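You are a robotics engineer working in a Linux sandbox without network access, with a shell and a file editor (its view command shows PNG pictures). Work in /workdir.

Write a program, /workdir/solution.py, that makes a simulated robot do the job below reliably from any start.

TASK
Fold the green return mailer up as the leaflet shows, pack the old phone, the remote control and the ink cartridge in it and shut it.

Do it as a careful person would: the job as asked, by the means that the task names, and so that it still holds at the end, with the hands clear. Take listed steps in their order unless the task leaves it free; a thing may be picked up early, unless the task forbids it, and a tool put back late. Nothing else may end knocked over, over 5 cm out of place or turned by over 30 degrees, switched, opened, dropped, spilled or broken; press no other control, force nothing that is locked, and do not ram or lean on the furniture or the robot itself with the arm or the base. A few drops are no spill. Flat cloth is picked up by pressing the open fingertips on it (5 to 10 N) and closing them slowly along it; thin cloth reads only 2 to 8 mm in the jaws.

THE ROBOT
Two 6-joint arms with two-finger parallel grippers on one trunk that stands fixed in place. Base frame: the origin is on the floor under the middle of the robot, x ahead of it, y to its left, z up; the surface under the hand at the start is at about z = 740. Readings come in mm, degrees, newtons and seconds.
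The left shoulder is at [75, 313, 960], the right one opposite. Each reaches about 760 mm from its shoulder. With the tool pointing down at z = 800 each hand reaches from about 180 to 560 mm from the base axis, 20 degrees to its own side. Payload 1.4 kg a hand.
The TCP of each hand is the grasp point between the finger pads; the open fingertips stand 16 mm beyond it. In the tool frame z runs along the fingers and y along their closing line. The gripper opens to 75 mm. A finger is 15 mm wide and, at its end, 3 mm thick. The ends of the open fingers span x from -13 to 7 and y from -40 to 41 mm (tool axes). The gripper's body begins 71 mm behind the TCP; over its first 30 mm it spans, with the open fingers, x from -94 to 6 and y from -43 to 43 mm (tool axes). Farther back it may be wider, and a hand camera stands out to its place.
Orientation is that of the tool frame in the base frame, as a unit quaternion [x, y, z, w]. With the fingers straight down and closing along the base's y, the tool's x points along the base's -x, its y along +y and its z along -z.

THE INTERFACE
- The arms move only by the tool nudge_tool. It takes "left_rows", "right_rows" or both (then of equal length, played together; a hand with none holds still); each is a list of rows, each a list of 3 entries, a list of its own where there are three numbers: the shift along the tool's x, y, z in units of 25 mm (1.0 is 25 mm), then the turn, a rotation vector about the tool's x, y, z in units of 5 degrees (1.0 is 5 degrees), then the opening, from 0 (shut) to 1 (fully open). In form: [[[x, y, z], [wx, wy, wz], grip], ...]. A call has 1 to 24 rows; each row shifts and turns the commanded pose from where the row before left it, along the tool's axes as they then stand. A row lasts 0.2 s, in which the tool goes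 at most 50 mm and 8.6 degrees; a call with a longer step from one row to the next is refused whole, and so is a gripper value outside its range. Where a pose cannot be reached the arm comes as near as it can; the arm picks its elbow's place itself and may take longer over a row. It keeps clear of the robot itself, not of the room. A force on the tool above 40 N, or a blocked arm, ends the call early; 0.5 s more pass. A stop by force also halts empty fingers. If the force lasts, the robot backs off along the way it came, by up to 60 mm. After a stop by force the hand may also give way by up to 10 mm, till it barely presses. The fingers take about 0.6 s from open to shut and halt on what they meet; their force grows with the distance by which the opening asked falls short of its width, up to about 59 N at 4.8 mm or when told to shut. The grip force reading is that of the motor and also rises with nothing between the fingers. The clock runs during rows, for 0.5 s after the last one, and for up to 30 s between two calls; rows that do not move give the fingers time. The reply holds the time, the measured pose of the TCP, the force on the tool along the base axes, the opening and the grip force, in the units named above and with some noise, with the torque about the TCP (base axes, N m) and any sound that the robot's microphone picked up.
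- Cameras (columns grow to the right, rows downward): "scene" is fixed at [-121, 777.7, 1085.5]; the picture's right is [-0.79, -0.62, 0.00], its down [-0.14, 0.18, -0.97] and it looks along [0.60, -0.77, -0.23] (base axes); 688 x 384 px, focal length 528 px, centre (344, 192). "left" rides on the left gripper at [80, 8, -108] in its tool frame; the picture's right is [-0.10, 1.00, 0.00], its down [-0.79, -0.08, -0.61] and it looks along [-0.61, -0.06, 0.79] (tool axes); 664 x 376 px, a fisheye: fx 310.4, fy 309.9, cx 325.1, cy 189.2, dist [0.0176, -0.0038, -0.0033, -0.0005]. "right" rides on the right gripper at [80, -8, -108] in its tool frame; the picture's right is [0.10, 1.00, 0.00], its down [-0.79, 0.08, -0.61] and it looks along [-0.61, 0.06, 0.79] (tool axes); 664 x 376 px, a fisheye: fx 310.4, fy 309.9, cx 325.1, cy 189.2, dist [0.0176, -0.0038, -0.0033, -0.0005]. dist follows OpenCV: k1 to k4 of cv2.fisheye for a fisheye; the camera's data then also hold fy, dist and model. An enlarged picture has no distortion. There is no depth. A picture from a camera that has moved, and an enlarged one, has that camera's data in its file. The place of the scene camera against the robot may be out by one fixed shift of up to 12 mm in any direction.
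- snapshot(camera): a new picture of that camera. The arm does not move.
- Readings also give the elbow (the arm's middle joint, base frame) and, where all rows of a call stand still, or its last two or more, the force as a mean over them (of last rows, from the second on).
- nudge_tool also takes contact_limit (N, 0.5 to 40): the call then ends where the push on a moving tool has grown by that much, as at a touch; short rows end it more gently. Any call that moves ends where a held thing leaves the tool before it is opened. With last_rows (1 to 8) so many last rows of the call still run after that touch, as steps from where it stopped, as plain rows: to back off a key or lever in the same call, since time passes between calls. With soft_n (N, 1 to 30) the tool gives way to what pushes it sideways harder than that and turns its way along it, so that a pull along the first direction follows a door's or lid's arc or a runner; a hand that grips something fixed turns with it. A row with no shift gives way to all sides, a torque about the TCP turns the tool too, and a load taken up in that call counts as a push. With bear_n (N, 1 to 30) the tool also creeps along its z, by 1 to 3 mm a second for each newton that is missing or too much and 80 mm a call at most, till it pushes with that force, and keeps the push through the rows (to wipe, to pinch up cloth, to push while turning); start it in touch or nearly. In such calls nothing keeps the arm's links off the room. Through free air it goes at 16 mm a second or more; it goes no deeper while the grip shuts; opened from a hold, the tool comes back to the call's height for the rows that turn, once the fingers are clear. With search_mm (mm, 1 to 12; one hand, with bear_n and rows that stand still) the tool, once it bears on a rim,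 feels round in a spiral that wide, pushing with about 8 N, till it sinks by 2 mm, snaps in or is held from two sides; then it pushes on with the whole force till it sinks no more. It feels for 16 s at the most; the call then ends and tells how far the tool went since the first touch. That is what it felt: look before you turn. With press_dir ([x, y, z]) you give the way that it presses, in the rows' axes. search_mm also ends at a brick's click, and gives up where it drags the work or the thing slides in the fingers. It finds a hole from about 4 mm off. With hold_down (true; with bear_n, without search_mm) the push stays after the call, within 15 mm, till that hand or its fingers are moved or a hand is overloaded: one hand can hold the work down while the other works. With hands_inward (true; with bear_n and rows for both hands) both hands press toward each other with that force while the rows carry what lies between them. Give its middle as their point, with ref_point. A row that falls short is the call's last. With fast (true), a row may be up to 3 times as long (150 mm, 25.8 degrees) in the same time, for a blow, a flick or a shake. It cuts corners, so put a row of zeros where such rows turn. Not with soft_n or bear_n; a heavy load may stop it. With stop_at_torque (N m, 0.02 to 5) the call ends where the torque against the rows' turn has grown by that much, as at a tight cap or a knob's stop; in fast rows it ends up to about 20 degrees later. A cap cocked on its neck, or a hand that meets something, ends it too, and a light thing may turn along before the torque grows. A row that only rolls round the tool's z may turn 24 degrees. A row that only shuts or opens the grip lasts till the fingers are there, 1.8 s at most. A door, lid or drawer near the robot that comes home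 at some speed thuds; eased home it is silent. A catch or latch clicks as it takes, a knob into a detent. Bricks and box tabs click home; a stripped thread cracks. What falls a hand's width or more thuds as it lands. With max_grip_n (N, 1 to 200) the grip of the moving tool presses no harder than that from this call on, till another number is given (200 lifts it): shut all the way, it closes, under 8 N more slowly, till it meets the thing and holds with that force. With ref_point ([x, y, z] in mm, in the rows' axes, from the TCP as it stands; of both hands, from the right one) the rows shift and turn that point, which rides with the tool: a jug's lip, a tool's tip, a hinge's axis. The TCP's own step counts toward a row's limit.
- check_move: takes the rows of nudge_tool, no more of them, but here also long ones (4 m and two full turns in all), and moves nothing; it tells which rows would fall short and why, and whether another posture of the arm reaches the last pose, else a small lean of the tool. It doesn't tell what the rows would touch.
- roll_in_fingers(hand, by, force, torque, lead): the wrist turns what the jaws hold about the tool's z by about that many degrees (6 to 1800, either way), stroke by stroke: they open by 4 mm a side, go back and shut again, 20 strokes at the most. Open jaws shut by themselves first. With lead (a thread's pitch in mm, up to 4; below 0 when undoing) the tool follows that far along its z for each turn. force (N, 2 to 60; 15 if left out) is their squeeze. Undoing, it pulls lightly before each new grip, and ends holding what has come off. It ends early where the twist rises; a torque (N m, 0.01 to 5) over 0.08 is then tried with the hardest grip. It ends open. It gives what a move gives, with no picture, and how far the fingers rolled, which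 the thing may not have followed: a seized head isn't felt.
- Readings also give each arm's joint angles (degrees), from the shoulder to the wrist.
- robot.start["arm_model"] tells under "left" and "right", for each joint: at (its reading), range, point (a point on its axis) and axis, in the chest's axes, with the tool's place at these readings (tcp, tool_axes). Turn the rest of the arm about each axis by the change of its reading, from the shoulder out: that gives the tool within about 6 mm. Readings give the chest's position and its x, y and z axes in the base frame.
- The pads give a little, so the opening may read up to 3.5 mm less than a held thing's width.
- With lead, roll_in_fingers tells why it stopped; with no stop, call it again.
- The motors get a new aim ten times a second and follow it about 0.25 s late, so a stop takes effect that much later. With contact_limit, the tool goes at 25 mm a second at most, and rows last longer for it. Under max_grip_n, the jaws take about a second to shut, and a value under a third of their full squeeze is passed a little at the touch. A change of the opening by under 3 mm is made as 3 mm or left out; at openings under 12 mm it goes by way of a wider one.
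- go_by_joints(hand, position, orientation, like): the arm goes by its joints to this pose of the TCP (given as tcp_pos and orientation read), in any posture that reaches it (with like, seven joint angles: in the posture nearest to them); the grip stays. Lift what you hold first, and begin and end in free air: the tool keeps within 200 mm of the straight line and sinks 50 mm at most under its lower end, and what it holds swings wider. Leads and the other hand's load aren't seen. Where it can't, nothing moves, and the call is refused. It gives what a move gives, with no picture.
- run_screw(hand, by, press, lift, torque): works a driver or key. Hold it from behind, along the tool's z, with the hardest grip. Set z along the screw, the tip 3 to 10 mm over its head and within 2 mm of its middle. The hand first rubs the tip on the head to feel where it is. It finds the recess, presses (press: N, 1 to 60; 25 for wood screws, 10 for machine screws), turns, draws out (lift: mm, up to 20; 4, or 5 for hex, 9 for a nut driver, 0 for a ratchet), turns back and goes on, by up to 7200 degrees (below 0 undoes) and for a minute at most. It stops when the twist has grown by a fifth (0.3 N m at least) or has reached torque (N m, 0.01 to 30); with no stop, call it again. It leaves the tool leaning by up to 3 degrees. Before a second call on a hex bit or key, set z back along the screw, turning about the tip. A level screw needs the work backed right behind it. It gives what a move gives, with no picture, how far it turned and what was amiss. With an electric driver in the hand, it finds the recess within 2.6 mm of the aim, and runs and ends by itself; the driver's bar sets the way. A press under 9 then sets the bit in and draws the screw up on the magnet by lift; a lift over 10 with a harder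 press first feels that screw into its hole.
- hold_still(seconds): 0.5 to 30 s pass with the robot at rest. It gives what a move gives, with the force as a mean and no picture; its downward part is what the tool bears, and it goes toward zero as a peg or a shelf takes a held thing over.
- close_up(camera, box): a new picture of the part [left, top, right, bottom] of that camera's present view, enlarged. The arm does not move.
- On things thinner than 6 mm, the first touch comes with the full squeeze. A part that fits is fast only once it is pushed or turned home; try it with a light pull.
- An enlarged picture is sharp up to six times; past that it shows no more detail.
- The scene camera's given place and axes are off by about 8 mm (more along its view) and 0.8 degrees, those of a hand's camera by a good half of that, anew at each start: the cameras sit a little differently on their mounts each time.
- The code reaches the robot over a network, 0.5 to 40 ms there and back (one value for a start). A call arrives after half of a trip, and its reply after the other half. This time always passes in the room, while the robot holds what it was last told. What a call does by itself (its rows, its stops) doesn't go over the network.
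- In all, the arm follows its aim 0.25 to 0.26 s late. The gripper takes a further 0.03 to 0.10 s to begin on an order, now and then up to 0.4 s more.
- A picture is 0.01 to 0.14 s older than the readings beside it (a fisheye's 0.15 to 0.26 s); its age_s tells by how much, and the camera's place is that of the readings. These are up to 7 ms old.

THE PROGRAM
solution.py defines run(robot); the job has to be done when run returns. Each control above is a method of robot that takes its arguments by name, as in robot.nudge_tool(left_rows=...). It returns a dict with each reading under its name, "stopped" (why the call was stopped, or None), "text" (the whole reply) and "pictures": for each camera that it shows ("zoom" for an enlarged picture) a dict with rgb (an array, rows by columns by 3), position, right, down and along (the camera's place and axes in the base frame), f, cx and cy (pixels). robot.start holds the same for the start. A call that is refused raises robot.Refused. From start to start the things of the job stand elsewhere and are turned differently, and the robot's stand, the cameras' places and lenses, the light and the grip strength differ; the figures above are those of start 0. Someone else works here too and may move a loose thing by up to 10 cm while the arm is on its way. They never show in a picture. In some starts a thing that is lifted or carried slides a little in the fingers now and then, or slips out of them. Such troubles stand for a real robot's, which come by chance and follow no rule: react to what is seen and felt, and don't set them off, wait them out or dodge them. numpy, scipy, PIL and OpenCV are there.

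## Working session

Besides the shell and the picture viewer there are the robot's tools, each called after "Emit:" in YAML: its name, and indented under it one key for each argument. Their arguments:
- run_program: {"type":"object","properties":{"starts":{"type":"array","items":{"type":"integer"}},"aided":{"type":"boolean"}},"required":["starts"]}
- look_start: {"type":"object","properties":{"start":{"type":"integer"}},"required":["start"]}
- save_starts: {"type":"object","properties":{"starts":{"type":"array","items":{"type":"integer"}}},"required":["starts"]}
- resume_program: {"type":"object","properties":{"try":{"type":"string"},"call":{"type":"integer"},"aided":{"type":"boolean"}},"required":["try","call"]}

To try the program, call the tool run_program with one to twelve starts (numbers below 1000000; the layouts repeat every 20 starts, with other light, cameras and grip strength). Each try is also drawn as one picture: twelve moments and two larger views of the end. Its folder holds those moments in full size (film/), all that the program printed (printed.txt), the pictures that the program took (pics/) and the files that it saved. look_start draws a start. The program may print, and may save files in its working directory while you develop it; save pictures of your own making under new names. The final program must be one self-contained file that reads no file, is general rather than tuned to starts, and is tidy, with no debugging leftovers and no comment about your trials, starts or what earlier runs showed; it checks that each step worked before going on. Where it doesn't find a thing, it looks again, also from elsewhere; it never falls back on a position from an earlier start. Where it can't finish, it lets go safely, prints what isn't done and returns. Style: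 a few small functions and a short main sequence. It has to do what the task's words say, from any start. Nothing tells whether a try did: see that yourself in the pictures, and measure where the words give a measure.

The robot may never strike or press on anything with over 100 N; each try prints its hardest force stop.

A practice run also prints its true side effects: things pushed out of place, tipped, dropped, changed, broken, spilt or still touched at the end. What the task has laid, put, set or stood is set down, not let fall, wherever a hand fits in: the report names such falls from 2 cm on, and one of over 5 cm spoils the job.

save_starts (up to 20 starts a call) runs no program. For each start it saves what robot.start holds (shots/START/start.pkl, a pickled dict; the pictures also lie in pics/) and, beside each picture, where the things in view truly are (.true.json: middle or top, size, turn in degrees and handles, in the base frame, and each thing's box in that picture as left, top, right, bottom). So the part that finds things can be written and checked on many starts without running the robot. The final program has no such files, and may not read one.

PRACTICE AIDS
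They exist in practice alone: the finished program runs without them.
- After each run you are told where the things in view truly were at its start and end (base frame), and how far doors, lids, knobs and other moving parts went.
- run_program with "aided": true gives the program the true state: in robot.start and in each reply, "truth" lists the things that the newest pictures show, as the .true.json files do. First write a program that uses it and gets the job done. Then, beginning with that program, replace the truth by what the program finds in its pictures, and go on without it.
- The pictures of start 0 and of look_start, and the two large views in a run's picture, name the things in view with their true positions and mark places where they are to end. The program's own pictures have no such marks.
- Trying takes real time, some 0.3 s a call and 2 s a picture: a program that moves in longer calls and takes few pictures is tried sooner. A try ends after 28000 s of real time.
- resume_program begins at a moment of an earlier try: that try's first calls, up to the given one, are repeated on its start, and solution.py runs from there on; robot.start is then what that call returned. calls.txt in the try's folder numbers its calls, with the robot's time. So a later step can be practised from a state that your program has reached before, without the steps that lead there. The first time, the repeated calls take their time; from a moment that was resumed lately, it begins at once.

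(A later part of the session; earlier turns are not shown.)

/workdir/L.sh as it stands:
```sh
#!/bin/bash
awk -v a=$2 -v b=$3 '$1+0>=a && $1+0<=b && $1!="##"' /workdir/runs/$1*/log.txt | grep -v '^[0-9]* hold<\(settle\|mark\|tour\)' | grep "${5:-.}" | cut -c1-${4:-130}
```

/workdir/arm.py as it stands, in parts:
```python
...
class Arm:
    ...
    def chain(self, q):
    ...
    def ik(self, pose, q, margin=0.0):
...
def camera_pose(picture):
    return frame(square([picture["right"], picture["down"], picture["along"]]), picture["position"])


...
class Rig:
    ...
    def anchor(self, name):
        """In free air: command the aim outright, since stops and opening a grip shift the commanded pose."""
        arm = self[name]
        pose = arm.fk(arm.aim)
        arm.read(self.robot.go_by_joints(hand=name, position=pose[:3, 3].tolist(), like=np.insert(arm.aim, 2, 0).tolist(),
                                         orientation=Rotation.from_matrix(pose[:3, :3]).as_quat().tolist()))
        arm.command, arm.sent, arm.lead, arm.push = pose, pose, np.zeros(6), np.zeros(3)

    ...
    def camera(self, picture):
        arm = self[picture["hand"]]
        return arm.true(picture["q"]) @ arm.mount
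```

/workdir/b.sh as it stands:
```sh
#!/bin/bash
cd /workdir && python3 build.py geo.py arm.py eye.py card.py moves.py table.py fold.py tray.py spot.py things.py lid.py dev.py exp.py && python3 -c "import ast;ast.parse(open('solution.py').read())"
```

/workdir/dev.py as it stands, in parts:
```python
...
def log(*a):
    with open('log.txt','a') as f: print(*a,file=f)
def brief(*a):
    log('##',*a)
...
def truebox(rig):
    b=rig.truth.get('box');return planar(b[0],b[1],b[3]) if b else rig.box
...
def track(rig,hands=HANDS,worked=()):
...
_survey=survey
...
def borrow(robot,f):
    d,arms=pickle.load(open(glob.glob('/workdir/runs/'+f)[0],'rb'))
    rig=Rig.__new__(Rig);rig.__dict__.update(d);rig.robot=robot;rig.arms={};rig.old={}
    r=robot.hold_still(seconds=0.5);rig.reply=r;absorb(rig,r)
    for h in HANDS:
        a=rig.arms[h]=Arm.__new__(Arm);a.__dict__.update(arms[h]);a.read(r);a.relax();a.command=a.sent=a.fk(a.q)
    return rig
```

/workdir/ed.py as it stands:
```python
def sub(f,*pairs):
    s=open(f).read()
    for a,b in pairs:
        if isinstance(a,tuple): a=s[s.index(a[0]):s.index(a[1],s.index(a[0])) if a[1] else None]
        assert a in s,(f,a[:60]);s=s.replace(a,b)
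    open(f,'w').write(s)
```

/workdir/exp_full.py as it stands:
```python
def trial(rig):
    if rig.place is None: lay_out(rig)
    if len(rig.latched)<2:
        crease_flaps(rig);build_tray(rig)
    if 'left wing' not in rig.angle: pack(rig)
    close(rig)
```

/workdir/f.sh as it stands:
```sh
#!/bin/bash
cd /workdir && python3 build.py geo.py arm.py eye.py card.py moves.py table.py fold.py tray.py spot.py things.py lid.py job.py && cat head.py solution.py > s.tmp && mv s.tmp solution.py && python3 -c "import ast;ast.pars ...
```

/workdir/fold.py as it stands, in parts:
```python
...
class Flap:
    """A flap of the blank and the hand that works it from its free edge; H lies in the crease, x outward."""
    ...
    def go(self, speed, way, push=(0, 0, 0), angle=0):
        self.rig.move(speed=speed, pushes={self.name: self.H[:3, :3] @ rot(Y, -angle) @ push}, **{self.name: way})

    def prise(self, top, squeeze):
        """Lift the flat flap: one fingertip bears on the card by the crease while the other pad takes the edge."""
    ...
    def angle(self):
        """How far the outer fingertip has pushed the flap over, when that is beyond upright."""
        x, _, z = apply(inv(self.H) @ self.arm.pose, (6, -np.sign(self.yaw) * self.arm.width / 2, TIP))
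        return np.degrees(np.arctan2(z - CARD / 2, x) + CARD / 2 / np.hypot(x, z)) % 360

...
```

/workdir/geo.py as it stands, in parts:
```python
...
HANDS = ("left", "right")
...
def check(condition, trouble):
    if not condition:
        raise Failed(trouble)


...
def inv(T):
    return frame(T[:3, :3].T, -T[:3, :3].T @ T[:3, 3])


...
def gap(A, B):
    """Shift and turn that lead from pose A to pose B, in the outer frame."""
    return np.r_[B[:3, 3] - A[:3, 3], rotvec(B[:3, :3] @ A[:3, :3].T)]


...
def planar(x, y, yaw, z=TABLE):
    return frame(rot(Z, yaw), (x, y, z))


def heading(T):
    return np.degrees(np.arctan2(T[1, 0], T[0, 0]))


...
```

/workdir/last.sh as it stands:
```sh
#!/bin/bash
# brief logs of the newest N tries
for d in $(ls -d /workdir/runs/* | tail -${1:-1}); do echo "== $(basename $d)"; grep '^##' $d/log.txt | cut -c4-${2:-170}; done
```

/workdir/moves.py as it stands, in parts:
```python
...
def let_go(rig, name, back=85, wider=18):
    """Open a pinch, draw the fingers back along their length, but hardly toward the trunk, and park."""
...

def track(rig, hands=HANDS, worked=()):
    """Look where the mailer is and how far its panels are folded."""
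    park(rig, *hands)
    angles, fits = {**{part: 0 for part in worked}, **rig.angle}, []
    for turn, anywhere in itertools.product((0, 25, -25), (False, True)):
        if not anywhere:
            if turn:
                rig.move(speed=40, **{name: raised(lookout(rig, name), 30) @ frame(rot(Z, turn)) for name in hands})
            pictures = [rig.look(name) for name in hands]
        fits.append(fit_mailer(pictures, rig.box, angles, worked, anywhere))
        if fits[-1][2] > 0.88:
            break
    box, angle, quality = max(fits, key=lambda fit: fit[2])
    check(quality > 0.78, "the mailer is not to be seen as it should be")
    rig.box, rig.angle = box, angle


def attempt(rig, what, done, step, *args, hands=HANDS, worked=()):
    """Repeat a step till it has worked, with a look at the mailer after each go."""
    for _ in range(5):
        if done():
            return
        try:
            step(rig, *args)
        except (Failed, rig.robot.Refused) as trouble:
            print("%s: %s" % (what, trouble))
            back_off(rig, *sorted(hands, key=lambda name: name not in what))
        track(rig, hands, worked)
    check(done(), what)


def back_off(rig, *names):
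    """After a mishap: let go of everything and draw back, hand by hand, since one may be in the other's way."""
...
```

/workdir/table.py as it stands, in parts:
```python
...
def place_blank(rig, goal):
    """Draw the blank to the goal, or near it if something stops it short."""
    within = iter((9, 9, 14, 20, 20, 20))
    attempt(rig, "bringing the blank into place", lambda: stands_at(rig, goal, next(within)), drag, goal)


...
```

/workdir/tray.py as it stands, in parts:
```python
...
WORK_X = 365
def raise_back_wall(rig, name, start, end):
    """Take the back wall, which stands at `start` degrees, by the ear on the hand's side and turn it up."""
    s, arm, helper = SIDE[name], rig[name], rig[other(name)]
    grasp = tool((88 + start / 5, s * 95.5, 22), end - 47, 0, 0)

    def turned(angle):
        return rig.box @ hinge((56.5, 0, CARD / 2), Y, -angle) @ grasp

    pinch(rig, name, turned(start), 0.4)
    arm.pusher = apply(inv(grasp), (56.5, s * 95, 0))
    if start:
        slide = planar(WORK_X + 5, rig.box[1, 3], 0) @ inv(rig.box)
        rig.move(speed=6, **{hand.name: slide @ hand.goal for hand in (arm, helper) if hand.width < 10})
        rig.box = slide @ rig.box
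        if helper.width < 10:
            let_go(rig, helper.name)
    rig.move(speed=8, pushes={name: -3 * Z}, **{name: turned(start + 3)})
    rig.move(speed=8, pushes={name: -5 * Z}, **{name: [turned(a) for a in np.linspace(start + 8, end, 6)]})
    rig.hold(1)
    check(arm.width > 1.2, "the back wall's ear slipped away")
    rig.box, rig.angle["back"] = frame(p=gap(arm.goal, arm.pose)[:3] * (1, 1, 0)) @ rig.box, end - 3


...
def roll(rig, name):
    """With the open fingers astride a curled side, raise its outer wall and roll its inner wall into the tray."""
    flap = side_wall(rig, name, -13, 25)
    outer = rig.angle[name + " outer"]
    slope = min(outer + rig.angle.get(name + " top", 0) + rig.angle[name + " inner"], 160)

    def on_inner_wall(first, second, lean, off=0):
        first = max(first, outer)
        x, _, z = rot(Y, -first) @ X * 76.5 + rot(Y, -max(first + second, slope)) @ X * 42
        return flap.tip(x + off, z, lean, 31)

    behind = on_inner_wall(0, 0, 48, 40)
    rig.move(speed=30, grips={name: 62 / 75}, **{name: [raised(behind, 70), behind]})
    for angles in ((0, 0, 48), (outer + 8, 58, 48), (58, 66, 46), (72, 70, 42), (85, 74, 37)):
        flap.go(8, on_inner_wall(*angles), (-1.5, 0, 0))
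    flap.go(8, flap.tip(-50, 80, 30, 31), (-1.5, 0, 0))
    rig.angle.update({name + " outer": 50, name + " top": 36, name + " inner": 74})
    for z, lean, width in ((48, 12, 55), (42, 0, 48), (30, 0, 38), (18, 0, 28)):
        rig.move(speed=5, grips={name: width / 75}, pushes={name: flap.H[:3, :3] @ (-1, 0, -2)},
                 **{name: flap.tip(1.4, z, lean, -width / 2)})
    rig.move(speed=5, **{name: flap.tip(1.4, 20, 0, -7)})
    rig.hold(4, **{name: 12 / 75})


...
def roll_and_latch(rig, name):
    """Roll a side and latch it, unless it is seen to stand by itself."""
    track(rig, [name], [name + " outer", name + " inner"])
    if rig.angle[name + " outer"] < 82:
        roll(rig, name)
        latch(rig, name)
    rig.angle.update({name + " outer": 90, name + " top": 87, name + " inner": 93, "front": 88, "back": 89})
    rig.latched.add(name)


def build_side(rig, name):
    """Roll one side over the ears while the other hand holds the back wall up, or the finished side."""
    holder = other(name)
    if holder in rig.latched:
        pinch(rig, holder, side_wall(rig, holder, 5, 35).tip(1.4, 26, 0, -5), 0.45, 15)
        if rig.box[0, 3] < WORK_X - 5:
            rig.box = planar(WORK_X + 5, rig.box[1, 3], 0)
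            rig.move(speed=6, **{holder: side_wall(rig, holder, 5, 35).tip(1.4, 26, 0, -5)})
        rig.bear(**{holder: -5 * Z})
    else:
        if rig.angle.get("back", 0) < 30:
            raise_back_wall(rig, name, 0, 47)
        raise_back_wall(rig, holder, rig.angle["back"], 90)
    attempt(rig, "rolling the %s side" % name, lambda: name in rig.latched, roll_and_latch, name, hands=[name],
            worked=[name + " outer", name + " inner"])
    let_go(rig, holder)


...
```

```bash
cd /workdir && python3 - <<'E'
from ed import sub
sub('tray.py',
 ('slide = planar(WORK_X + 5, rig.box[1, 3], 0) @ inv(rig.box)','slide = planar(WORK_X + 5, rig.place[1, 3], 0) @ inv(rig.box)'),
 ('''        flap.go(8, on_inner_wall(*angles), (-1.5, 0, 0))
''','''        flap.go(8, on_inner_wall(*angles), (-1.5, 0, 0))
        check(np.linalg.norm(gap(flap.arm.goal, flap.arm.pose)[:3]) < 20, "the side is caught")
'''),
 ('''    if rig.angle[name + " outer"] < 82:
''','''    if rig.angle[name + " outer"] < 82:
        check(abs(heading(rig.box)) < 9, "the tray stands askew")
'''),
 ('''    """Roll one side over the ears while the other hand holds the back wall up, or the finished side."""
''','''    """Roll one side over the ears while the other hand holds the finished side, or else the back wall.

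    The back wall is kept a little short of upright, so that the lid's wing stays out of the side's way.
    """
'''),
 ('''        if rig.box[0, 3] < WORK_X - 5:
            rig.box = planar(WORK_X + 5, rig.box[1, 3], 0)
''','''        if rig.box[0, 3] < WORK_X - 5 or abs(heading(rig.box)) > 6:
            rig.box = planar(WORK_X + 5, rig.place[1, 3], 0)
'''),
 ('raise_back_wall(rig, holder, rig.angle["back"], 90)','raise_back_wall(rig, holder, rig.angle["back"], 88)'),
 ('''            worked=[name + " outer", name + " inner"])
    let_go(rig, holder)''','''            worked=[name + " outer", name + " inner"], goes=3)
    let_go(rig, holder)'''))
sub('moves.py',('hands=HANDS, worked=()):\n    """Repeat','hands=HANDS, worked=(), goes=8):\n    """Repeat'),('    for _ in range(5):\n        if done','    for _ in range(goes):\n        if done'))
sub('table.py',('''    within = iter((9, 9, 14, 20, 20, 20))''','''    within = itertools.chain((9, 9, 14), itertools.repeat(20))'''))
E
grep -a "^## [0-9]* crease\|^## survey" runs/110_start181/log.txt | head -4; ./L.sh 110_start181 140 200 150 "prise"; awk '$2>140 && $2<330 && $4!="check_move"' runs/109_start181/calls.txt | awk '{printf "%s:%.0f%s ",$1,$2,substr($4,1,1)}'
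```

```text
## survey n8 [385 89 -12] off [-6.8  8.1  1.4] max 2.4 rms 0.86 tips 1.2
## survey n16 [346 2 0] off [-8.7  5.7  0.9] max 5.0 rms 1.21 tips 1.4
## 259 crease_flaps [350 1 2] e0.5,1.0,0.0 q0.98 F=81/81
## 298 crease_flaps [349 3 2] e0.0,-0.0,0.0 q0.98 lbe=0/0
171 approach<prise R[-104 -46 68] o[-5 -7 -3] w74.6 
172 prise<start R[-102 -42 7] o[-4 -3 0] w74.6 
173 settle<prise L[-29 249 219] o[-1 0 0] w74.6 R[-100 -40 6] o[-2 -1 -1] w74.6 
174 settle<prise R[-98 -42 5] o[0 -3 -2] w74.6 
176 settle<prise R[-99 -38 7] o[0 1 0] w74.6 
177 settle<prise R[-98 -40 7] o[0 -1 0] w74.6 
178 settle<prise R[-100 -41 7] o[-2 -1 0] w74.6 
179 settle<prise R[-97 -39 7] o[1 0 0] w74.6 
180 prise<start R[-97 -38 3] o[1 1 2] w74.6 
181 prise<start R[-98 -38 2] o[0 1 2] w74.4 f[-2 0 20] 
187 squeeze<prise R[-95 -38 2] o[2 1 1] w67.6 f[-2 0 19] 
188 prise<start R[-97 -37 2] o[1 2 1] w67.6 f[0 0 19] 
195 squeeze<prise R[-97 -37 2] o[1 2 1] w67.6 f[0 0 19] 
196 prise<start R[-96 -38 5] o[3 1 1] w66.8 f[-3 -3 17] F=5
199 prise<start R[-88 -37 22] o[5 2 3] w66.8 f[-5 -3 19] F=33
200 prise<start R[-90 -37 27] o[3 2 4] w53.3 F=10
191:142n 192:143n 193:143n 194:143s 196:148n 197:149n 198:150n 199:150s 201:152n 202:152n 203:153n 204:153s 206:154n 208:155n 209:156g 211:167n 213:169n 214:169n 216:170n 218:172n 220:173n 222:174n 223:180n 225:181n 226:187n 228:188n 230:191n 232:192n 233:194n 235:195n 236:196g 237:197n 238:197s 239:198n 240:198s 242:200n 244:202n 245:203n 247:204n 249:205n 251:206n 253:207n 255:208n 257:210n 258:211n 260:212n 261:213n 263:214n 265:215n 267:217n 268:218g 269:219n 270:219s 271:219n 272:219s 274:222n 276:224n 277:224n 279:225n 281:227n 283:228n 285:229n 287:230n 289:231n 291:232n 292:233n 294:234n 295:236n 297:237n 299:238n 301:240n 302:240g 303:241n 304:241s 305:242n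 306:242s 308:244n 310:246n 311:247n 313:248n 315:249n 317:250n 319:251n 321:252n 323:254n 325:255n 326:257n 328:258n 329:264n 331:265n 333:268n 335:269n 336:271n 338:272n 339:274g 340:274n 341:274s 342:275n 343:275s 345:278n 347:279n 348:280n 350:281n 352:282n 354:283n 356:284n 358:286n 360:287n 362:288n 363:294n 365:296n 366:302n 368:303n 370:306n 372:307n 373:309n 375:310n 377:314n 379:315n 380:316n 382:317n 384:318n 386:319n 388:320n 390:321n 392:322n 394:325n 396:328n 397:328n 399:329n 400:330n 
```

```bash
cd /workdir && cat runs/109_start181/pics/$(ls runs/109_start181/pics | grep json | sed -n 6p) | tr -d ' \n' | cut -c1-600; echo; ls runs/109_start181/pics | grep png | sort -n | head -36 | tr '\n' ' '; cat dry.py | head -30
```

```text
{"position":[225.1,208.7,1016.9],"right":[0.0889,0.9952,0.0403],"down":[0.4548,-0.0766,0.8873],"along":[0.8861,-0.0606,-0.4595],"f":310.4,"cx":325.1,"cy":189.2,"fy":309.9,"dist":[0.0176,-0.0038,-0.0033,-0.0005],"model":"fisheye","age_s":0.215}

000_left.png 000_right.png 000_scene.png 010_left.png 016_left.png 021_left.png 027_left.png 034_right.png 039_right.png 045_right.png 050_right.png 098_left.png 100_right.png 138_left.png 140_right.png 142_left.png 148_left.png 153_left.png 159_left.png 165_left.png 170_left.png 176_left.png 181_left.png 189_right.png 194_right.png 200_right.png 205_right.png 211_right.png 216_right.png 222_right.png 227_right.png 265_left.png 268_right.png 299_left.png 301_right.png 335_left.png from lid import *
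import lid,things,tray,fold,table,moves,pickle,glob
PARTS=np.array([(95,0,-115),(108,0,-115),(95,12,-104),(95,-12,-104),(-94,43,-60),(-94,-43,-60),(-94,43,-100),(-94,-43,-100),(6,43,-66),(6,-43,-66),(6,40,16),(6,-40,16)],float)
S=pickle.load(open('shots/5/start.pkl','rb'))
class Bot:
    Refused=KeyError
    def hold_still(self,seconds): pass
class Dry(Rig):
    def __init__(s,box,err=None):
        s.robot=Bot();s.arms={h:Arm(S,h) for h in HANDS};s.heard=['click'];s.box=box;s.minx=999;s.latched=set();s.creased=set();s.edge=400
        s.angle={'front':82,'tuck':68,'lid':0}
        for h in HANDS:
            a=s[h];s.angle.update({h+' outer':28,h+' inner':35})
            if err is not None: a.set_errors(err[h])
            a.q=a.solve(lookout(s,h),a.home)[0];a.relax()
    def send(s,rows,**o):
        for h,r in rows.items():
            a=s[h];a.q=a.aim;a.width=max(2,a.grip*75)
            for T,_ in r:
                p=apply(T,PARTS);m=(p[:,2]>795)&(p[:,2]<870)
                if m.any(): s.minx=min(s.minx,p[m,0].min())
        s.heard=['click']
    def anchor(s,h): s[h].relax()
    def settle(s,*a,**k): pass
for m in (lid,things,tray,fold,table,moves): m.check=lambda *a:None;m.track=lambda *a,**k:None
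lid.make_room=lambda r:None
things.hover=lambda rig,name,thing,spot,grasp:(approach(rig,1,**{name:raised(grasp(spot),60)}),spot)[1]
def test(op,x,y,yaw=0,err=None):
    r=Dry(planar(x,y,yaw),err)
    try: op(r);park(r,*HANDS)
```

```bash
cd /workdir && cat >> dev.py <<'E'
def recalibrate(rig,run,first,last):
    """errors as the run found them, from its survey pictures"""
    import json
    def load(f):
        p=json.load(open(f[:-4]+'.json'));p['rgb']=cv2.imread(f)[...,::-1].copy();h=f.split('_')[-1][:-4];a=rig[h]
        p['hand']=h;p['q']=a.ik(camera_pose(p)@inv(a.given_mount),a.q,-5)[0];p['into']=inv(rig.camera(p));p['clear']=a.clear;return p
    fs=sorted(glob.glob('/workdir/runs/%s/pics/*.png'%run),key=lambda f:int(os.path.basename(f).split('_')[0]))
    fs=[f for f in fs if first<=int(os.path.basename(f).split('_')[0])<=last]
    g=globals();t,pk=g['tour'],g['park'];old={h:rig[h].errors for h in HANDS}
    g['tour']=lambda rig,h,v:[load(f) for f in fs if h in f[-10:]];g['park']=lambda *a:None
    _survey(rig,None);g['tour'],g['park']=t,pk
    for h in HANDS: log('derr',h,rig[h].errors-old[h])
    rig.off=rig.box@inv(truebox(rig))
E
cat > exp.py <<'E'
def restore(robot):
    rig=borrow(robot,'110_start181/ck_s4_*')
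    recalibrate(rig,'109_start181',142,227)
    for h in HANDS: rig.anchor(h)
    return rig
def trial(rig):
    for i in range(5):
        flap=Flap(rig,'right','front',(-56.5,-45,180),73.2,-90,lean=4)
        try: flap.prise(14,13);brief('ok',i)
        except Failed as e: brief('bad',i,str(e)[:60]);back_off(rig,*HANDS)
        track(rig,worked=['front'])
E
./b.sh; ls runs/110_start181 | grep ck_s
```

```text
ck_s1_40.9.pkl
ck_s4_168.6.pkl
```

Emit:
resume_program:
  try: "109_start181"
  call: 209
  aided: true

```text
start 181: the program ran to its end; ended at 336 s after 197 calls; force stops 0; side effects: none; picture: runs/114_start181/film.png
truly, at the start (base frame, mm): green return mailer middle [392.0, 81.0, 741.0], turned -103.0 degrees; old phone middle [602.0, -239.0, 748.0], turned -180.0 degrees; green return mailer inside top [396.0, 80.0, 743.0], turned -103.0 degrees; remote control middle [671.0, 296.0, 748.0], turned -8.0 degrees; ink cartridge middle [573.0, 279.0, 748.0], turned -143.0 degrees; green return mailer left front ear middle [329.0, 218.0, 741.0], turned to -0.0 degrees (shut 90.0, open 0.0); green return mailer right wall top middle [353.0, -90.0, 741.0], turned to 0.0 degrees (shut 90.0, open 0.0); green return mailer right inner wall middle [345.0, -128.0, 741.0], turned to 0.0 degrees (shut 90.0, open 0.0); green return mailer right outer wall middle [362.0, -51.0, 741.0], turned to -0.0 degrees (shut 90.0, open 0.0); green return mailer right front ear middle [276.0, -16.0, 741.0], turned to -0.0 degrees (shut 90.0, open 0.0); green return mailer left outer wall middle [422.0, 212.0, 741.0], turned to -0.0 degrees (shut 90.0, open 0.0); green return mailer left wall top middle [430.0, 251.0, 741.0], turned to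 0.0 degrees (shut 90.0, open 0.0); green return mailer front wall middle [301.0, 101.0, 741.0], turned to -0.0 degrees (shut 90.0, open 0.0); green return mailer left inner wall middle [439.0, 289.0, 741.0], turned to 0.0 degrees (shut 90.0, open 0.0); green return mailer right back ear middle [455.0, -57.0, 741.0], turned to 0.0 degrees (shut 90.0, open 0.0); green return mailer left back ear middle [508.0, 178.0, 741.0], turned to 0.0 degrees (shut 90.0, open 0.0)
truly, at the end (base frame, mm): green return mailer middle [360.0, -4.0, 742.0], turned -91.0 degrees; old phone middle [602.0, -239.0, 748.0], turned -180.0 degrees; green return mailer inside top [364.0, -4.0, 743.0], turned -91.0 degrees; remote control middle [671.0, 296.0, 748.0], turned -8.0 degrees; ink cartridge middle [573.0, 279.0, 748.0], turned -143.0 degrees; green return mailer left inner wall middle [364.0, 211.0, 742.0], turned to -0.1 degrees (shut 90.0, open 0.0); green return mailer right inner wall middle [355.0, -218.0, 742.0], turned to -0.0 degrees (shut 90.0, open 0.0); green return mailer left wall top middle [363.0, 171.0, 742.0], turned to 0.0 degrees (shut 90.0, open 0.0); green return mailer right wall top middle [356.0, -178.0, 742.0], turned to 0.3 degrees (shut 90.0, open 0.0); green return mailer left outer wall middle [362.0, 131.0, 742.0], turned to 0.0 degrees (shut 90.0, open 0.0); green return mailer right outer wall middle [357.0, -138.0, 742.0], turned to 0.0 degrees (shut 90.0, open 0.0); green return mailer left front ear middle [270.0, 118.0, 742.0], turned to 0.0 degrees (shut 90.0, open 0.0); green return mailer right front ear middle [266.0, -122.0, 742.0], turned to 0.2 degrees (shut 90.0, open 0.0); green return mailer left back ear middle [454.0, 115.0, 742.0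], turned to 0.1 degrees (shut 90.0, open 0.0); green return mailer right back ear middle [449.0, -125.0, 742.0], turned to 0.1 degrees (shut 90.0, open 0.0); green return mailer front wall middle [267.0, -2.0, 742.0], turned to -0.0 degrees (shut 90.0, open 0.0)
truly, parts that move: green return mailer left front ear turns from 90 (shut) to 0 (open) degrees: -0 at the start, -0 to -0 on the way, 0 at the end; green return mailer right wall top turns from 90 (shut) to 0 (open) degrees: 0 at the start, 0 to 0.4 on the way, 0.3 at the end; green return mailer right inner wall turns from 90 (shut) to 0 (open) degrees: 0 at the start, 0 to 0 on the way, -0 at the end; green return mailer right outer wall turns from 90 (shut) to 0 (open) degrees: -0 at the start, -0.1 to 0.1 on the way, 0 at the end; green return mailer right front ear turns from 90 (shut) to 0 (open) degrees: -0 at the start, -0 to 0.2 on the way, 0.2 at the end; green return mailer left outer wall turns from 90 (shut) to 0 (open) degrees: -0 at the start, -0 to 0.2 on the way, 0 at the end; green return mailer left wall top turns from 90 (shut) to 0 (open) degrees: 0 at the start, 0 to 0.2 on the way, 0 at the end; green return mailer front wall turns from 90 (shut) to 0 (open) degrees: -0 at the start, -0.8 to 14.1 on the way, -0 at the end
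```

```bash
cd /workdir && grep -av "look<\|park<\|mark<\|let_go" $(ls -d runs/* | tail -1)/log.txt | sed 's/L\[[^R]*R/R/; s/prise<trial//' | cut -c1-120 | head -100
```

```text
derr left [-0.   0.1  0.   0.   0.   0.  -0.  -0.3  0.2 -0.1 -0.  -0.  -0.1  0.2  0.1  0.   0.   0.1]
derr right [-0.1 -0.   0.1 -0.   0.  -0.1  0.   0.3  0.2 -0.  -0.   0.3  0.1  0.1  0.2 -0.   0.   0.1]
168 approach<prise R[-103 -46 69] o[-4 -7 -2] w74.6 box=[355 -4 742 -1 0] phon=[602 -239 748 -90 0] cont=[671 296 748 82
170 prise R[-102 -44 7] o[-3 -4 0] w74.6 
170 settle<prise R[-100 -41 6] o[-2 -2 -1] w74.6 
171 settle<prise R[-100 -41 5] o[-2 -2 -2] w74.6 
172 settle<prise R[-98 -39 7] o[0 0 0] w74.6 
174 prise R[-97 -37 3] o[1 2 3] w74.6 
175 prise R[-97 -37 2] o[1 2 1] w74.6 f[-2 1 18] 
181 squeeze<prise R[-95 -37 1] o[3 2 1] w68.4 f[-2 1 20] 
182 prise R[-96 -37 2] o[3 2 1] w68.4 f[1 2 18] 
188 squeeze<prise R[-96 -37 2] o[3 2 1] w68.1 f[0 2 18] 
189 prise R[-95 -37 5] o[4 2 1] w68.1 f[-3 -2 18] F=6
191 prise R[-94 -37 10] o[4 2 2] w68.1 f[-4 -3 18] F=14
193 prise R[-96 -38 13] o[2 1 1] w54.6 F=-1
194 prise R[-97 -38 14] o[1 1 2] w74.6 box=[357 -4 742 -1 0]
195 prise R[-103 -38 42] o[-4 1 -1] w74.6 
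## ok 0
## 200  [348 2 0] e-0.5,-0.0,0.0 q0.98 F=1/0
204 approach<prise R[-104 -44 67] o[-6 -5 -4] w74.6 
205 prise R[-102 -41 5] o[-4 -2 -2] w74.6 
206 settle<prise R[-101 -39 4] o[-3 0 -2] w74.6 
207 settle<prise R[-99 -40 4] o[-1 -1 -2] w74.6 
208 settle<prise R[-98 -40 6] o[0 -1 -1] w74.6 
210 settle<prise R[-99 -40 7] o[-1 0 0] w74.6 
211 settle<prise R[-99 -38 7] o[-1 1 0] w74.6 
212 settle<prise R[-98 -40 6] o[0 -1 0] w74.6 
213 prise R[-99 -40 3] o[-1 -1 3] w74.6 
214 prise R[-100 -40 2] o[-2 -1 2] w74.4 f[-3 0 20] 
216 squeeze<prise R[-96 -40 1] o[1 -1 1] w65.3 f[-3 0 20] 
217 prise R[-96 -40 1] o[1 -1 1] w65.0 f[-4 -2 19] 
223 squeeze<prise R[-96 -40 1] o[1 -1 1] w65.0 f[-4 -2 19] 
224 prise R[-96 -39 5] o[1 0 2] w65.0 f[-4 -3 18] F=6
226 prise R[-95 -40 11] o[1 0 3] w65.0 f[-5 -3 19] F=14
228 prise R[-96 -39 13] o[0 1 2] w50.4 F=-0
229 prise R[-96 -38 14] o[0 1 2] w74.6 
230 prise R[-103 -38 42] o[-5 1 -1] w74.6 
## ok 1
## 236  [349 2 0] e0.0,-0.0,0.0 q0.98 F=2/0
239 approach<prise R[-104 -46 68] o[-5 -7 -3] w74.6 
240 prise R[-102 -42 6] o[-4 -3 -1] w74.6 
241 settle<prise R[-101 -40 6] o[-2 -1 -2] w74.6 
242 settle<prise R[-98 -41 7] o[0 -2 -1] w74.6 
243 settle<prise R[-99 -39 7] o[-1 0 0] w74.6 
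244 settle<prise R[-98 -40 8] o[0 -1 0] w74.6 
246 settle<prise R[-99 -39 8] o[-1 0 0] w74.6 
247 prise R[-98 -38 4] o[0 1 3] w74.4 
248 prise R[-99 -38 2] o[-1 1 1] w74.4 f[-2 1 20] 
250 squeeze<prise R[-96 -37 2] o[2 2 1] w66.8 f[-1 0 19] 
251 prise R[-96 -37 2] o[2 2 1] w66.8 f[-1 -1 19] 
257 squeeze<prise R[-96 -38 2] o[1 1 1] w66.6 f[-1 1 18] 
258 prise R[-96 -38 6] o[2 1 1] w66.0 f[-4 -2 17] F=5
260 prise R[-94 -37 11] o[2 2 2] w66.0 f[-4 -3 18] F=13
262 prise R[-95 -38 14] o[2 1 2] w52.3 F=-1
263 prise R[-95 -38 15] o[2 1 2] w74.9 box=[359 -4 742 -1 0]
264 prise R[-101 -38 41] o[-2 1 -1] w74.9 
## ok 2
## 269  [350 2 0] e-0.5,-0.0,0.0 q0.98 F=0/0
273 approach<prise R[-105 -45 68] o[-7 -5 -3] w74.9 
274 prise R[-103 -42 6] o[-4 -2 -1] w74.9 
275 settle<prise R[-101 -40 5] o[-3 -1 -2] w74.9 
276 settle<prise R[-98 -38 6] o[0 1 0] w74.9 
277 prise R[-98 -37 3] o[0 2 3] w74.9 
278 prise R[-99 -37 2] o[-1 2 1] w74.9 f[-3 1 20] 
281 squeeze<prise R[-96 -37 1] o[2 2 1] w66.0 f[-1 2 20] 
282 prise R[-96 -37 1] o[1 2 1] w65.8 f[-4 -1 20] 
288 squeeze<prise R[-96 -37 1] o[1 2 1] w65.8 f[-4 -1 19] 
289 prise R[-96 -37 5] o[1 2 1] w65.8 f[-4 -2 19] F=6
292 prise R[-91 -36 9] o[6 3 0] w49.9 f[-2 -3 17] box=[356 -3 742 -1 0] F=0
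## bad 3 the flap did not come up
## 300  [349 2 0] e-0.5,0.5,0.0 q0.98 F=2/0
303 approach<prise R[-104 -45 69] o[-5 -6 -3] w74.9 
305 prise R[-102 -42 7] o[-4 -3 -1] w74.9 
306 settle<prise R[-101 -40 6] o[-3 -1 -2] w74.9 
307 settle<prise R[-98 -40 7] o[0 -1 -1] w74.9 
308 settle<prise R[-99 -39 7] o[-1 0 0] w74.9 
309 settle<prise R[-97 -39 8] o[1 0 1] w74.9 
310 settle<prise R[-99 -39 8] o[-1 0 0] w74.9 
311 settle<prise R[-99 -40 7] o[0 -1 -1] w74.9 
313 prise R[-99 -39 4] o[0 0 2] w74.9 
314 prise R[-99 -39 3] o[-1 0 2] w74.6 f[-2 0 20] 
315 squeeze<prise R[-96 -38 2] o[2 1 1] w66.0 f[-2 0 19] 
317 prise R[-96 -38 2] o[1 1 1] w65.8 f[-3 -2 20] 
323 squeeze<prise R[-96 -38 2] o[1 1 1] w65.8 f[-4 -3 20] 
324 prise R[-95 -38 6] o[2 1 2] w65.8 f[-4 -2 18] F=6
326 prise R[-94 -38 11] o[2 1 2] w65.8 f[-4 -3 18] F=14
327 prise R[-96 -39 15] o[1 0 2] w51.2 F=-1
328 prise R[-96 -39 15] o[1 0 3] w74.9 box=[360 -4 742 -1 0]
330 prise R[-104 -39 42] o[-5 0 -1] w74.9 
## ok 4
## 335  [351 2 0] e-0.5,-0.1,0.5 q0.98 F=0/-0
## END {'lfe': 0, 'rt': 0, 'ri': 0, 'ro': 0, 'rfe': 0, 'lo': 0, 'lt': 0, 'F': 0, 'li': 0, 'rbe': 0, 'lbe': 0, 'B': 0, 'r
```

```bash
cd /workdir && cp exp_full.py exp.py && ./b.sh && cat > dg.sh <<'E'
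#!/bin/bash
cd /workdir; ./last.sh $1 400 | grep -a "^==\|END\|FAILED\|SAY\|Error" | sed "s/[':,{}]//g; s/the force on the tool passed.*//; s/a move was cut short//" | awk '/^END/{m=999;for(i=3;i<=NF;i+=2) if($i<m) m=$i; print "END n" (NF-1)/2, "min", m; next} {print}' | cut -c1-150
E
chmod +x dg.sh
```

```text
(no output)
```

Emit:
run_program:
  starts: [190,191,192,193,194,195,196,197,198,199,207,227]
  aided: true

```text
start 190: the program ran to its end; ended at 1381 s after 1438 calls; force stops 0; side effects: none; picture: runs/115_start190/film.png
truly, at the start (base frame, mm): green return mailer middle [329.0, -31.0, 741.0], turned -107.0 degrees; old phone middle [501.0, -300.0, 748.0], turned 172.0 degrees; green return mailer inside top [332.0, -32.0, 743.0], turned -107.0 degrees; remote control middle [564.0, 98.0, 748.0], turned 65.0 degrees; ink cartridge middle [600.0, 306.0, 748.0], turned -106.0 degrees; green return mailer right outer wall middle [289.0, -160.0, 741.0], turned to -0.0 degrees (shut 90.0, open 0.0); green return mailer right back ear middle [381.0, -173.0, 741.0], turned to 0.0 degrees (shut 90.0, open 0.0); green return mailer right wall top middle [277.0, -198.0, 741.0], turned to 0.0 degrees (shut 90.0, open 0.0); green return mailer right front ear middle [206.0, -119.0, 741.0], turned to -0.0 degrees (shut 90.0, open 0.0); green return mailer back wall middle [418.0, -58.0, 741.0], turned to -0.0 degrees (shut 90.0, open 0.0); green return mailer front wall middle [240.0, -4.0, 741.0], turned to -0.0 degrees (shut 90.0, open 0.0); green return mailer right inner wall middle [266.0, -235.0, 741.0], turned to 0.0 degrees (shut 90.0, open 0.0); green return mailer right lid wing middle [471.0, -194.0, 741.0], turned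 to 0.0 degrees (shut 90.0, open 0.0); green return mailer lid middle [505.0, -85.0, 741.0], turned to -0.0 degrees (shut 90.0, open 0.0); green return mailer left outer wall middle [368.0, 98.0, 741.0], turned to -0.0 degrees (shut 90.0, open 0.0); green return mailer left back ear middle [451.0, 57.0, 741.0], turned to 0.0 degrees (shut 90.0, open 0.0)
truly, at the end (base frame, mm): green return mailer middle [366.0, -32.0, 741.0], turned -87.0 degrees; green return mailer left wall top middle [361.0, 63.0, 815.0], turned to 81.9 degrees (shut 90.0, open 0.0); green return mailer right wall top middle [371.0, -127.0, 815.0], turned to 88.7 degrees (shut 90.0, open 0.0); green return mailer left outer wall middle [361.0, 66.0, 778.0], turned to 89.7 degrees (shut 90.0, open 0.0); green return mailer left inner wall middle [361.0, 59.0, 780.0], turned to 97.4 degrees (shut 90.0, open 0.0); green return mailer right outer wall middle [372.0, -131.0, 778.0], turned to 89.6 degrees (shut 90.0, open 0.0); green return mailer right inner wall middle [371.0, -124.0, 779.0], turned to 90.7 degrees (shut 90.0, open 0.0); green return mailer lid middle [367.0, -32.0, 812.0], turned to 91.4 degrees (shut 90.0, open 0.0); green return mailer front wall middle [309.0, -35.0, 778.0], turned to 89.3 degrees (shut 90.0, open 0.0)
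truly, parts that move: green return mailer right outer wall turns from 90 (shut) to 0 (open) degrees: -0 at the start, -0.1 to 90.4 on the way, 89.6 at the end; green return mailer right back ear turns from 90 (shut) to 0 (open) degrees: 0 at the start, 0 to 151.4 on the way, 89.5 at the end; green return mailer right wall top turns from 90 (shut) to 0 (open) degrees: 0 at the start, -0.4 to 91.3 on the way, 88.7 at the end; green return mailer right front ear turns from 90 (shut) to 0 (open) degrees: -0 at the start, -7 to 150.6 on the way, 89.5 at the end; green return mailer back wall turns from 90 (shut) to 0 (open) degrees: -0 at the start, -0.1 to 91.1 on the way, 91 at the end; green return mailer front wall turns from 90 (shut) to 0 (open) degrees: -0 at the start, -0 to 138.5 on the way, 89.3 at the end; green return mailer right inner wall turns from 90 (shut) to 0 (open) degrees: 0 at the start, 0 to 135.9 on the way, 90.7 at the end; green return mailer right lid wing turns from 90 (shut) to 0 (open) degrees: 0 at the start, 0 to 155.5 on the way, 92.8 at the end

start 191: the program ran to its end; ended at 1446 s after 1540 calls; force stops 0; side effects: none; picture: runs/115_start191/film.png
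truly, at the start (base frame, mm): green return mailer middle [383.0, -56.0, 741.0], turned -125.0 degrees; old phone middle [651.0, -279.0, 748.0], turned -20.0 degrees; green return mailer inside top [386.0, -58.0, 743.0], turned -125.0 degrees; remote control middle [487.0, 238.0, 748.0], turned -98.0 degrees; ink cartridge middle [611.0, 208.0, 748.0], turned -76.0 degrees; green return mailer left front ear middle [378.0, 95.0, 741.0], turned to -0.0 degrees (shut 90.0, open 0.0); green return mailer left wall top middle [484.0, 87.0, 741.0], turned to 0.0 degrees (shut 90.0, open 0.0); green return mailer left outer wall middle [461.0, 54.0, 741.0], turned to -0.0 degrees (shut 90.0, open 0.0); green return mailer left inner wall middle [507.0, 119.0, 741.0], turned to 0.0 degrees (shut 90.0, open 0.0); green return mailer front wall middle [307.0, -2.0, 741.0], turned to -0.0 degrees (shut 90.0, open 0.0); green return mailer left back ear middle [527.0, -11.0, 741.0], turned to 0.0 degrees (shut 90.0, open 0.0); green return mailer right inner wall middle [259.0, -230.0, 741.0], turned to 0.0 degrees (shut 90.0, open 0.0); green return mailer right front ear middle [238.0, -101.0, 741.0], turned to -0.0 degrees (shut 90.0, open 0.0); green return mailer right wall top middle [282.0, -198.0, 741.0], turned to 0.0 degrees (shut 90.0, open 0.0); green return mailer back wall middle [459.0, -110.0, 741.0], turned to -0.0 degrees (shut 90.0, open 0.0); green return mailer right back ear middle [388.0, -207.0, 741.0], turned to 0.0 degrees (shut 90.0, open 0.0)
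truly, at the end (base frame, mm): green return mailer left wall top middle [346.0, 62.0, 815.0], turned to 88.5 degrees (shut 90.0, open 0.0); green return mailer right wall top middle [363.0, -128.0, 815.0], turned to 89.3 degrees (shut 90.0, open 0.0); green return mailer left outer wall middle [345.0, 65.0, 778.0], turned to 89.6 degrees (shut 90.0, open 0.0); green return mailer left lid wing middle [348.0, 53.0, 785.0], turned to 92.9 degrees (shut 90.0, open 0.0); green return mailer right outer wall middle [364.0, -131.0, 778.0], turned to 89.6 degrees (shut 90.0, open 0.0); green return mailer left inner wall middle [346.0, 58.0, 779.0], turned to 90.9 degrees (shut 90.0, open 0.0); green return mailer right inner wall middle [363.0, -124.0, 779.0], turned to 90.2 degrees (shut 90.0, open 0.0); green return mailer lid middle [355.0, -33.0, 812.0], turned to 91.4 degrees (shut 90.0, open 0.0); green return mailer front wall middle [298.0, -38.0, 778.0], turned to 89.3 degrees (shut 90.0, open 0.0)
truly, parts that move: green return mailer left front ear turns from 90 (shut) to 0 (open) degrees: -0 at the start, -8.4 to 150 on the way, 89.5 at the end; green return mailer left wall top turns from 90 (shut) to 0 (open) degrees: 0 at the start, -0.4 to 91 on the way, 88.5 at the end; green return mailer left outer wall turns from 90 (shut) to 0 (open) degrees: -0 at the start, -0.1 to 90.3 on the way, 89.6 at the end; green return mailer left inner wall turns from 90 (shut) to 0 (open) degrees: 0 at the start, 0 to 136.3 on the way, 90.9 at the end; green return mailer front wall turns from 90 (shut) to 0 (open) degrees: -0 at the start, -0 to 139.2 on the way, 89.3 at the end; green return mailer left back ear turns from 90 (shut) to 0 (open) degrees: 0 at the start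, 0 to 153.9 on the way, 89.5 at the end; green return mailer right inner wall turns from 90 (shut) to 0 (open) degrees: 0 at the start, -0.1 to 138.8 on the way, 90.2 at the end; green return mailer right front ear turns from 90 (shut) to 0 (open) degrees: -0 at the start, -8.4 to 150.7 on the way, 89.5 at the end

start 192: the program ran to its end; ended at 1406 s after 1496 calls; force stops 0; side effects: none; picture: runs/115_start192/film.png
truly, at the start (base frame, mm): green return mailer middle [249.0, 7.0, 741.0], turned -91.0 degrees; old phone middle [491.0, -282.0, 748.0], turned 36.0 degrees; green return mailer inside top [253.0, 7.0, 743.0], turned -91.0 degrees; remote control middle [571.0, 182.0, 748.0], turned -111.0 degrees; ink cartridge middle [495.0, 278.0, 748.0], turned 58.0 degrees; green return mailer right back ear middle [338.0, -114.0, 741.0], turned to 0.0 degrees (shut 90.0, open 0.0); green return mailer right outer wall middle [246.0, -128.0, 741.0], turned to -0.0 degrees (shut 90.0, open 0.0); green return mailer right wall top middle [245.0, -167.0, 741.0], turned to 0.0 degrees (shut 90.0, open 0.0); green return mailer back wall middle [342.0, 6.0, 741.0], turned to -0.0 degrees (shut 90.0, open 0.0); green return mailer right lid wing middle [430.0, -110.0, 741.0], turned to 0.0 degrees (shut 90.0, open 0.0); green return mailer right inner wall middle [245.0, -207.0, 741.0], turned to 0.0 degrees (shut 90.0, open 0.0); green return mailer lid middle [433.0, 4.0, 741.0], turned to -0.0 degrees (shut 90.0, open 0.0); green return mailer right front ear middle [155.0, -111.0, 741.0], turned to -0.0 degrees (shut 90.0, open 0.0); green return mailer left inner wall middle [252.0, 221.0, 741.0], turned to 0.0 degrees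 (shut 90.0, open 0.0); green return mailer front wall middle [156.0, 9.0, 741.0], turned to -0.0 degrees (shut 90.0, open 0.0); green return mailer left wall top middle [252.0, 182.0, 741.0], turned to 0.0 degrees (shut 90.0, open 0.0)
truly, at the end (base frame, mm): green return mailer left wall top middle [359.0, 59.0, 815.0], turned to 89.1 degrees (shut 90.0, open 0.0); green return mailer right wall top middle [369.0, -131.0, 815.0], turned to 87.7 degrees (shut 90.0, open 0.0); green return mailer left outer wall middle [359.0, 62.0, 778.0], turned to 89.6 degrees (shut 90.0, open 0.0); green return mailer right outer wall middle [369.0, -134.0, 778.0], turned to 89.6 degrees (shut 90.0, open 0.0); green return mailer left inner wall middle [359.0, 55.0, 779.0], turned to 90.4 degrees (shut 90.0, open 0.0); green return mailer right inner wall middle [369.0, -127.0, 779.0], turned to 91.7 degrees (shut 90.0, open 0.0); green return mailer lid middle [364.0, -36.0, 812.0], turned to 91.4 degrees (shut 90.0, open 0.0); green return mailer front wall middle [307.0, -39.0, 778.0], turned to 89.3 degrees (shut 90.0, open 0.0); bottle cap middle [528.0, 472.0, 734.0], turned -94.0 degrees
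truly, parts that move: green return mailer right back ear turns from 90 (shut) to 0 (open) degrees: 0 at the start, -0.1 to 153.1 on the way, 89.5 at the end; green return mailer right outer wall turns from 90 (shut) to 0 (open) degrees: -0 at the start, -0.2 to 90.4 on the way, 89.6 at the end; green return mailer right wall top turns from 90 (shut) to 0 (open) degrees: 0 at the start, -0.6 to 90.5 on the way, 87.7 at the end; green return mailer back wall turns from 90 (shut) to 0 (open) degrees: -0 at the start, -0 to 91.1 on the way, 91 at the end; green return mailer right lid wing turns from 90 (shut) to 0 (open) degrees: 0 at the start, 0 to 151.1 on the way, 90.2 at the end; green return mailer right inner wall turns from 90 (shut) to 0 (open) degrees: 0 at the start, -0.1 to 133.1 on the way, 91.7 at the end; green return mailer lid turns from 90 (shut) to 0 (open) degrees: -0 at the start, -24.7 to 91.4 on the way, 91.4 at the end; green return mailer right front ear turns from 90 (shut) to 0 (open) degrees: -0 at the start, -1.5 to 150.3 on the way, 89.5 at the end

start 193: the program ran to its end; ended at 1479 s after 1564 calls; force stops 2, the hardest at 40 N; side effects: none; picture: runs/115_start193/film.png
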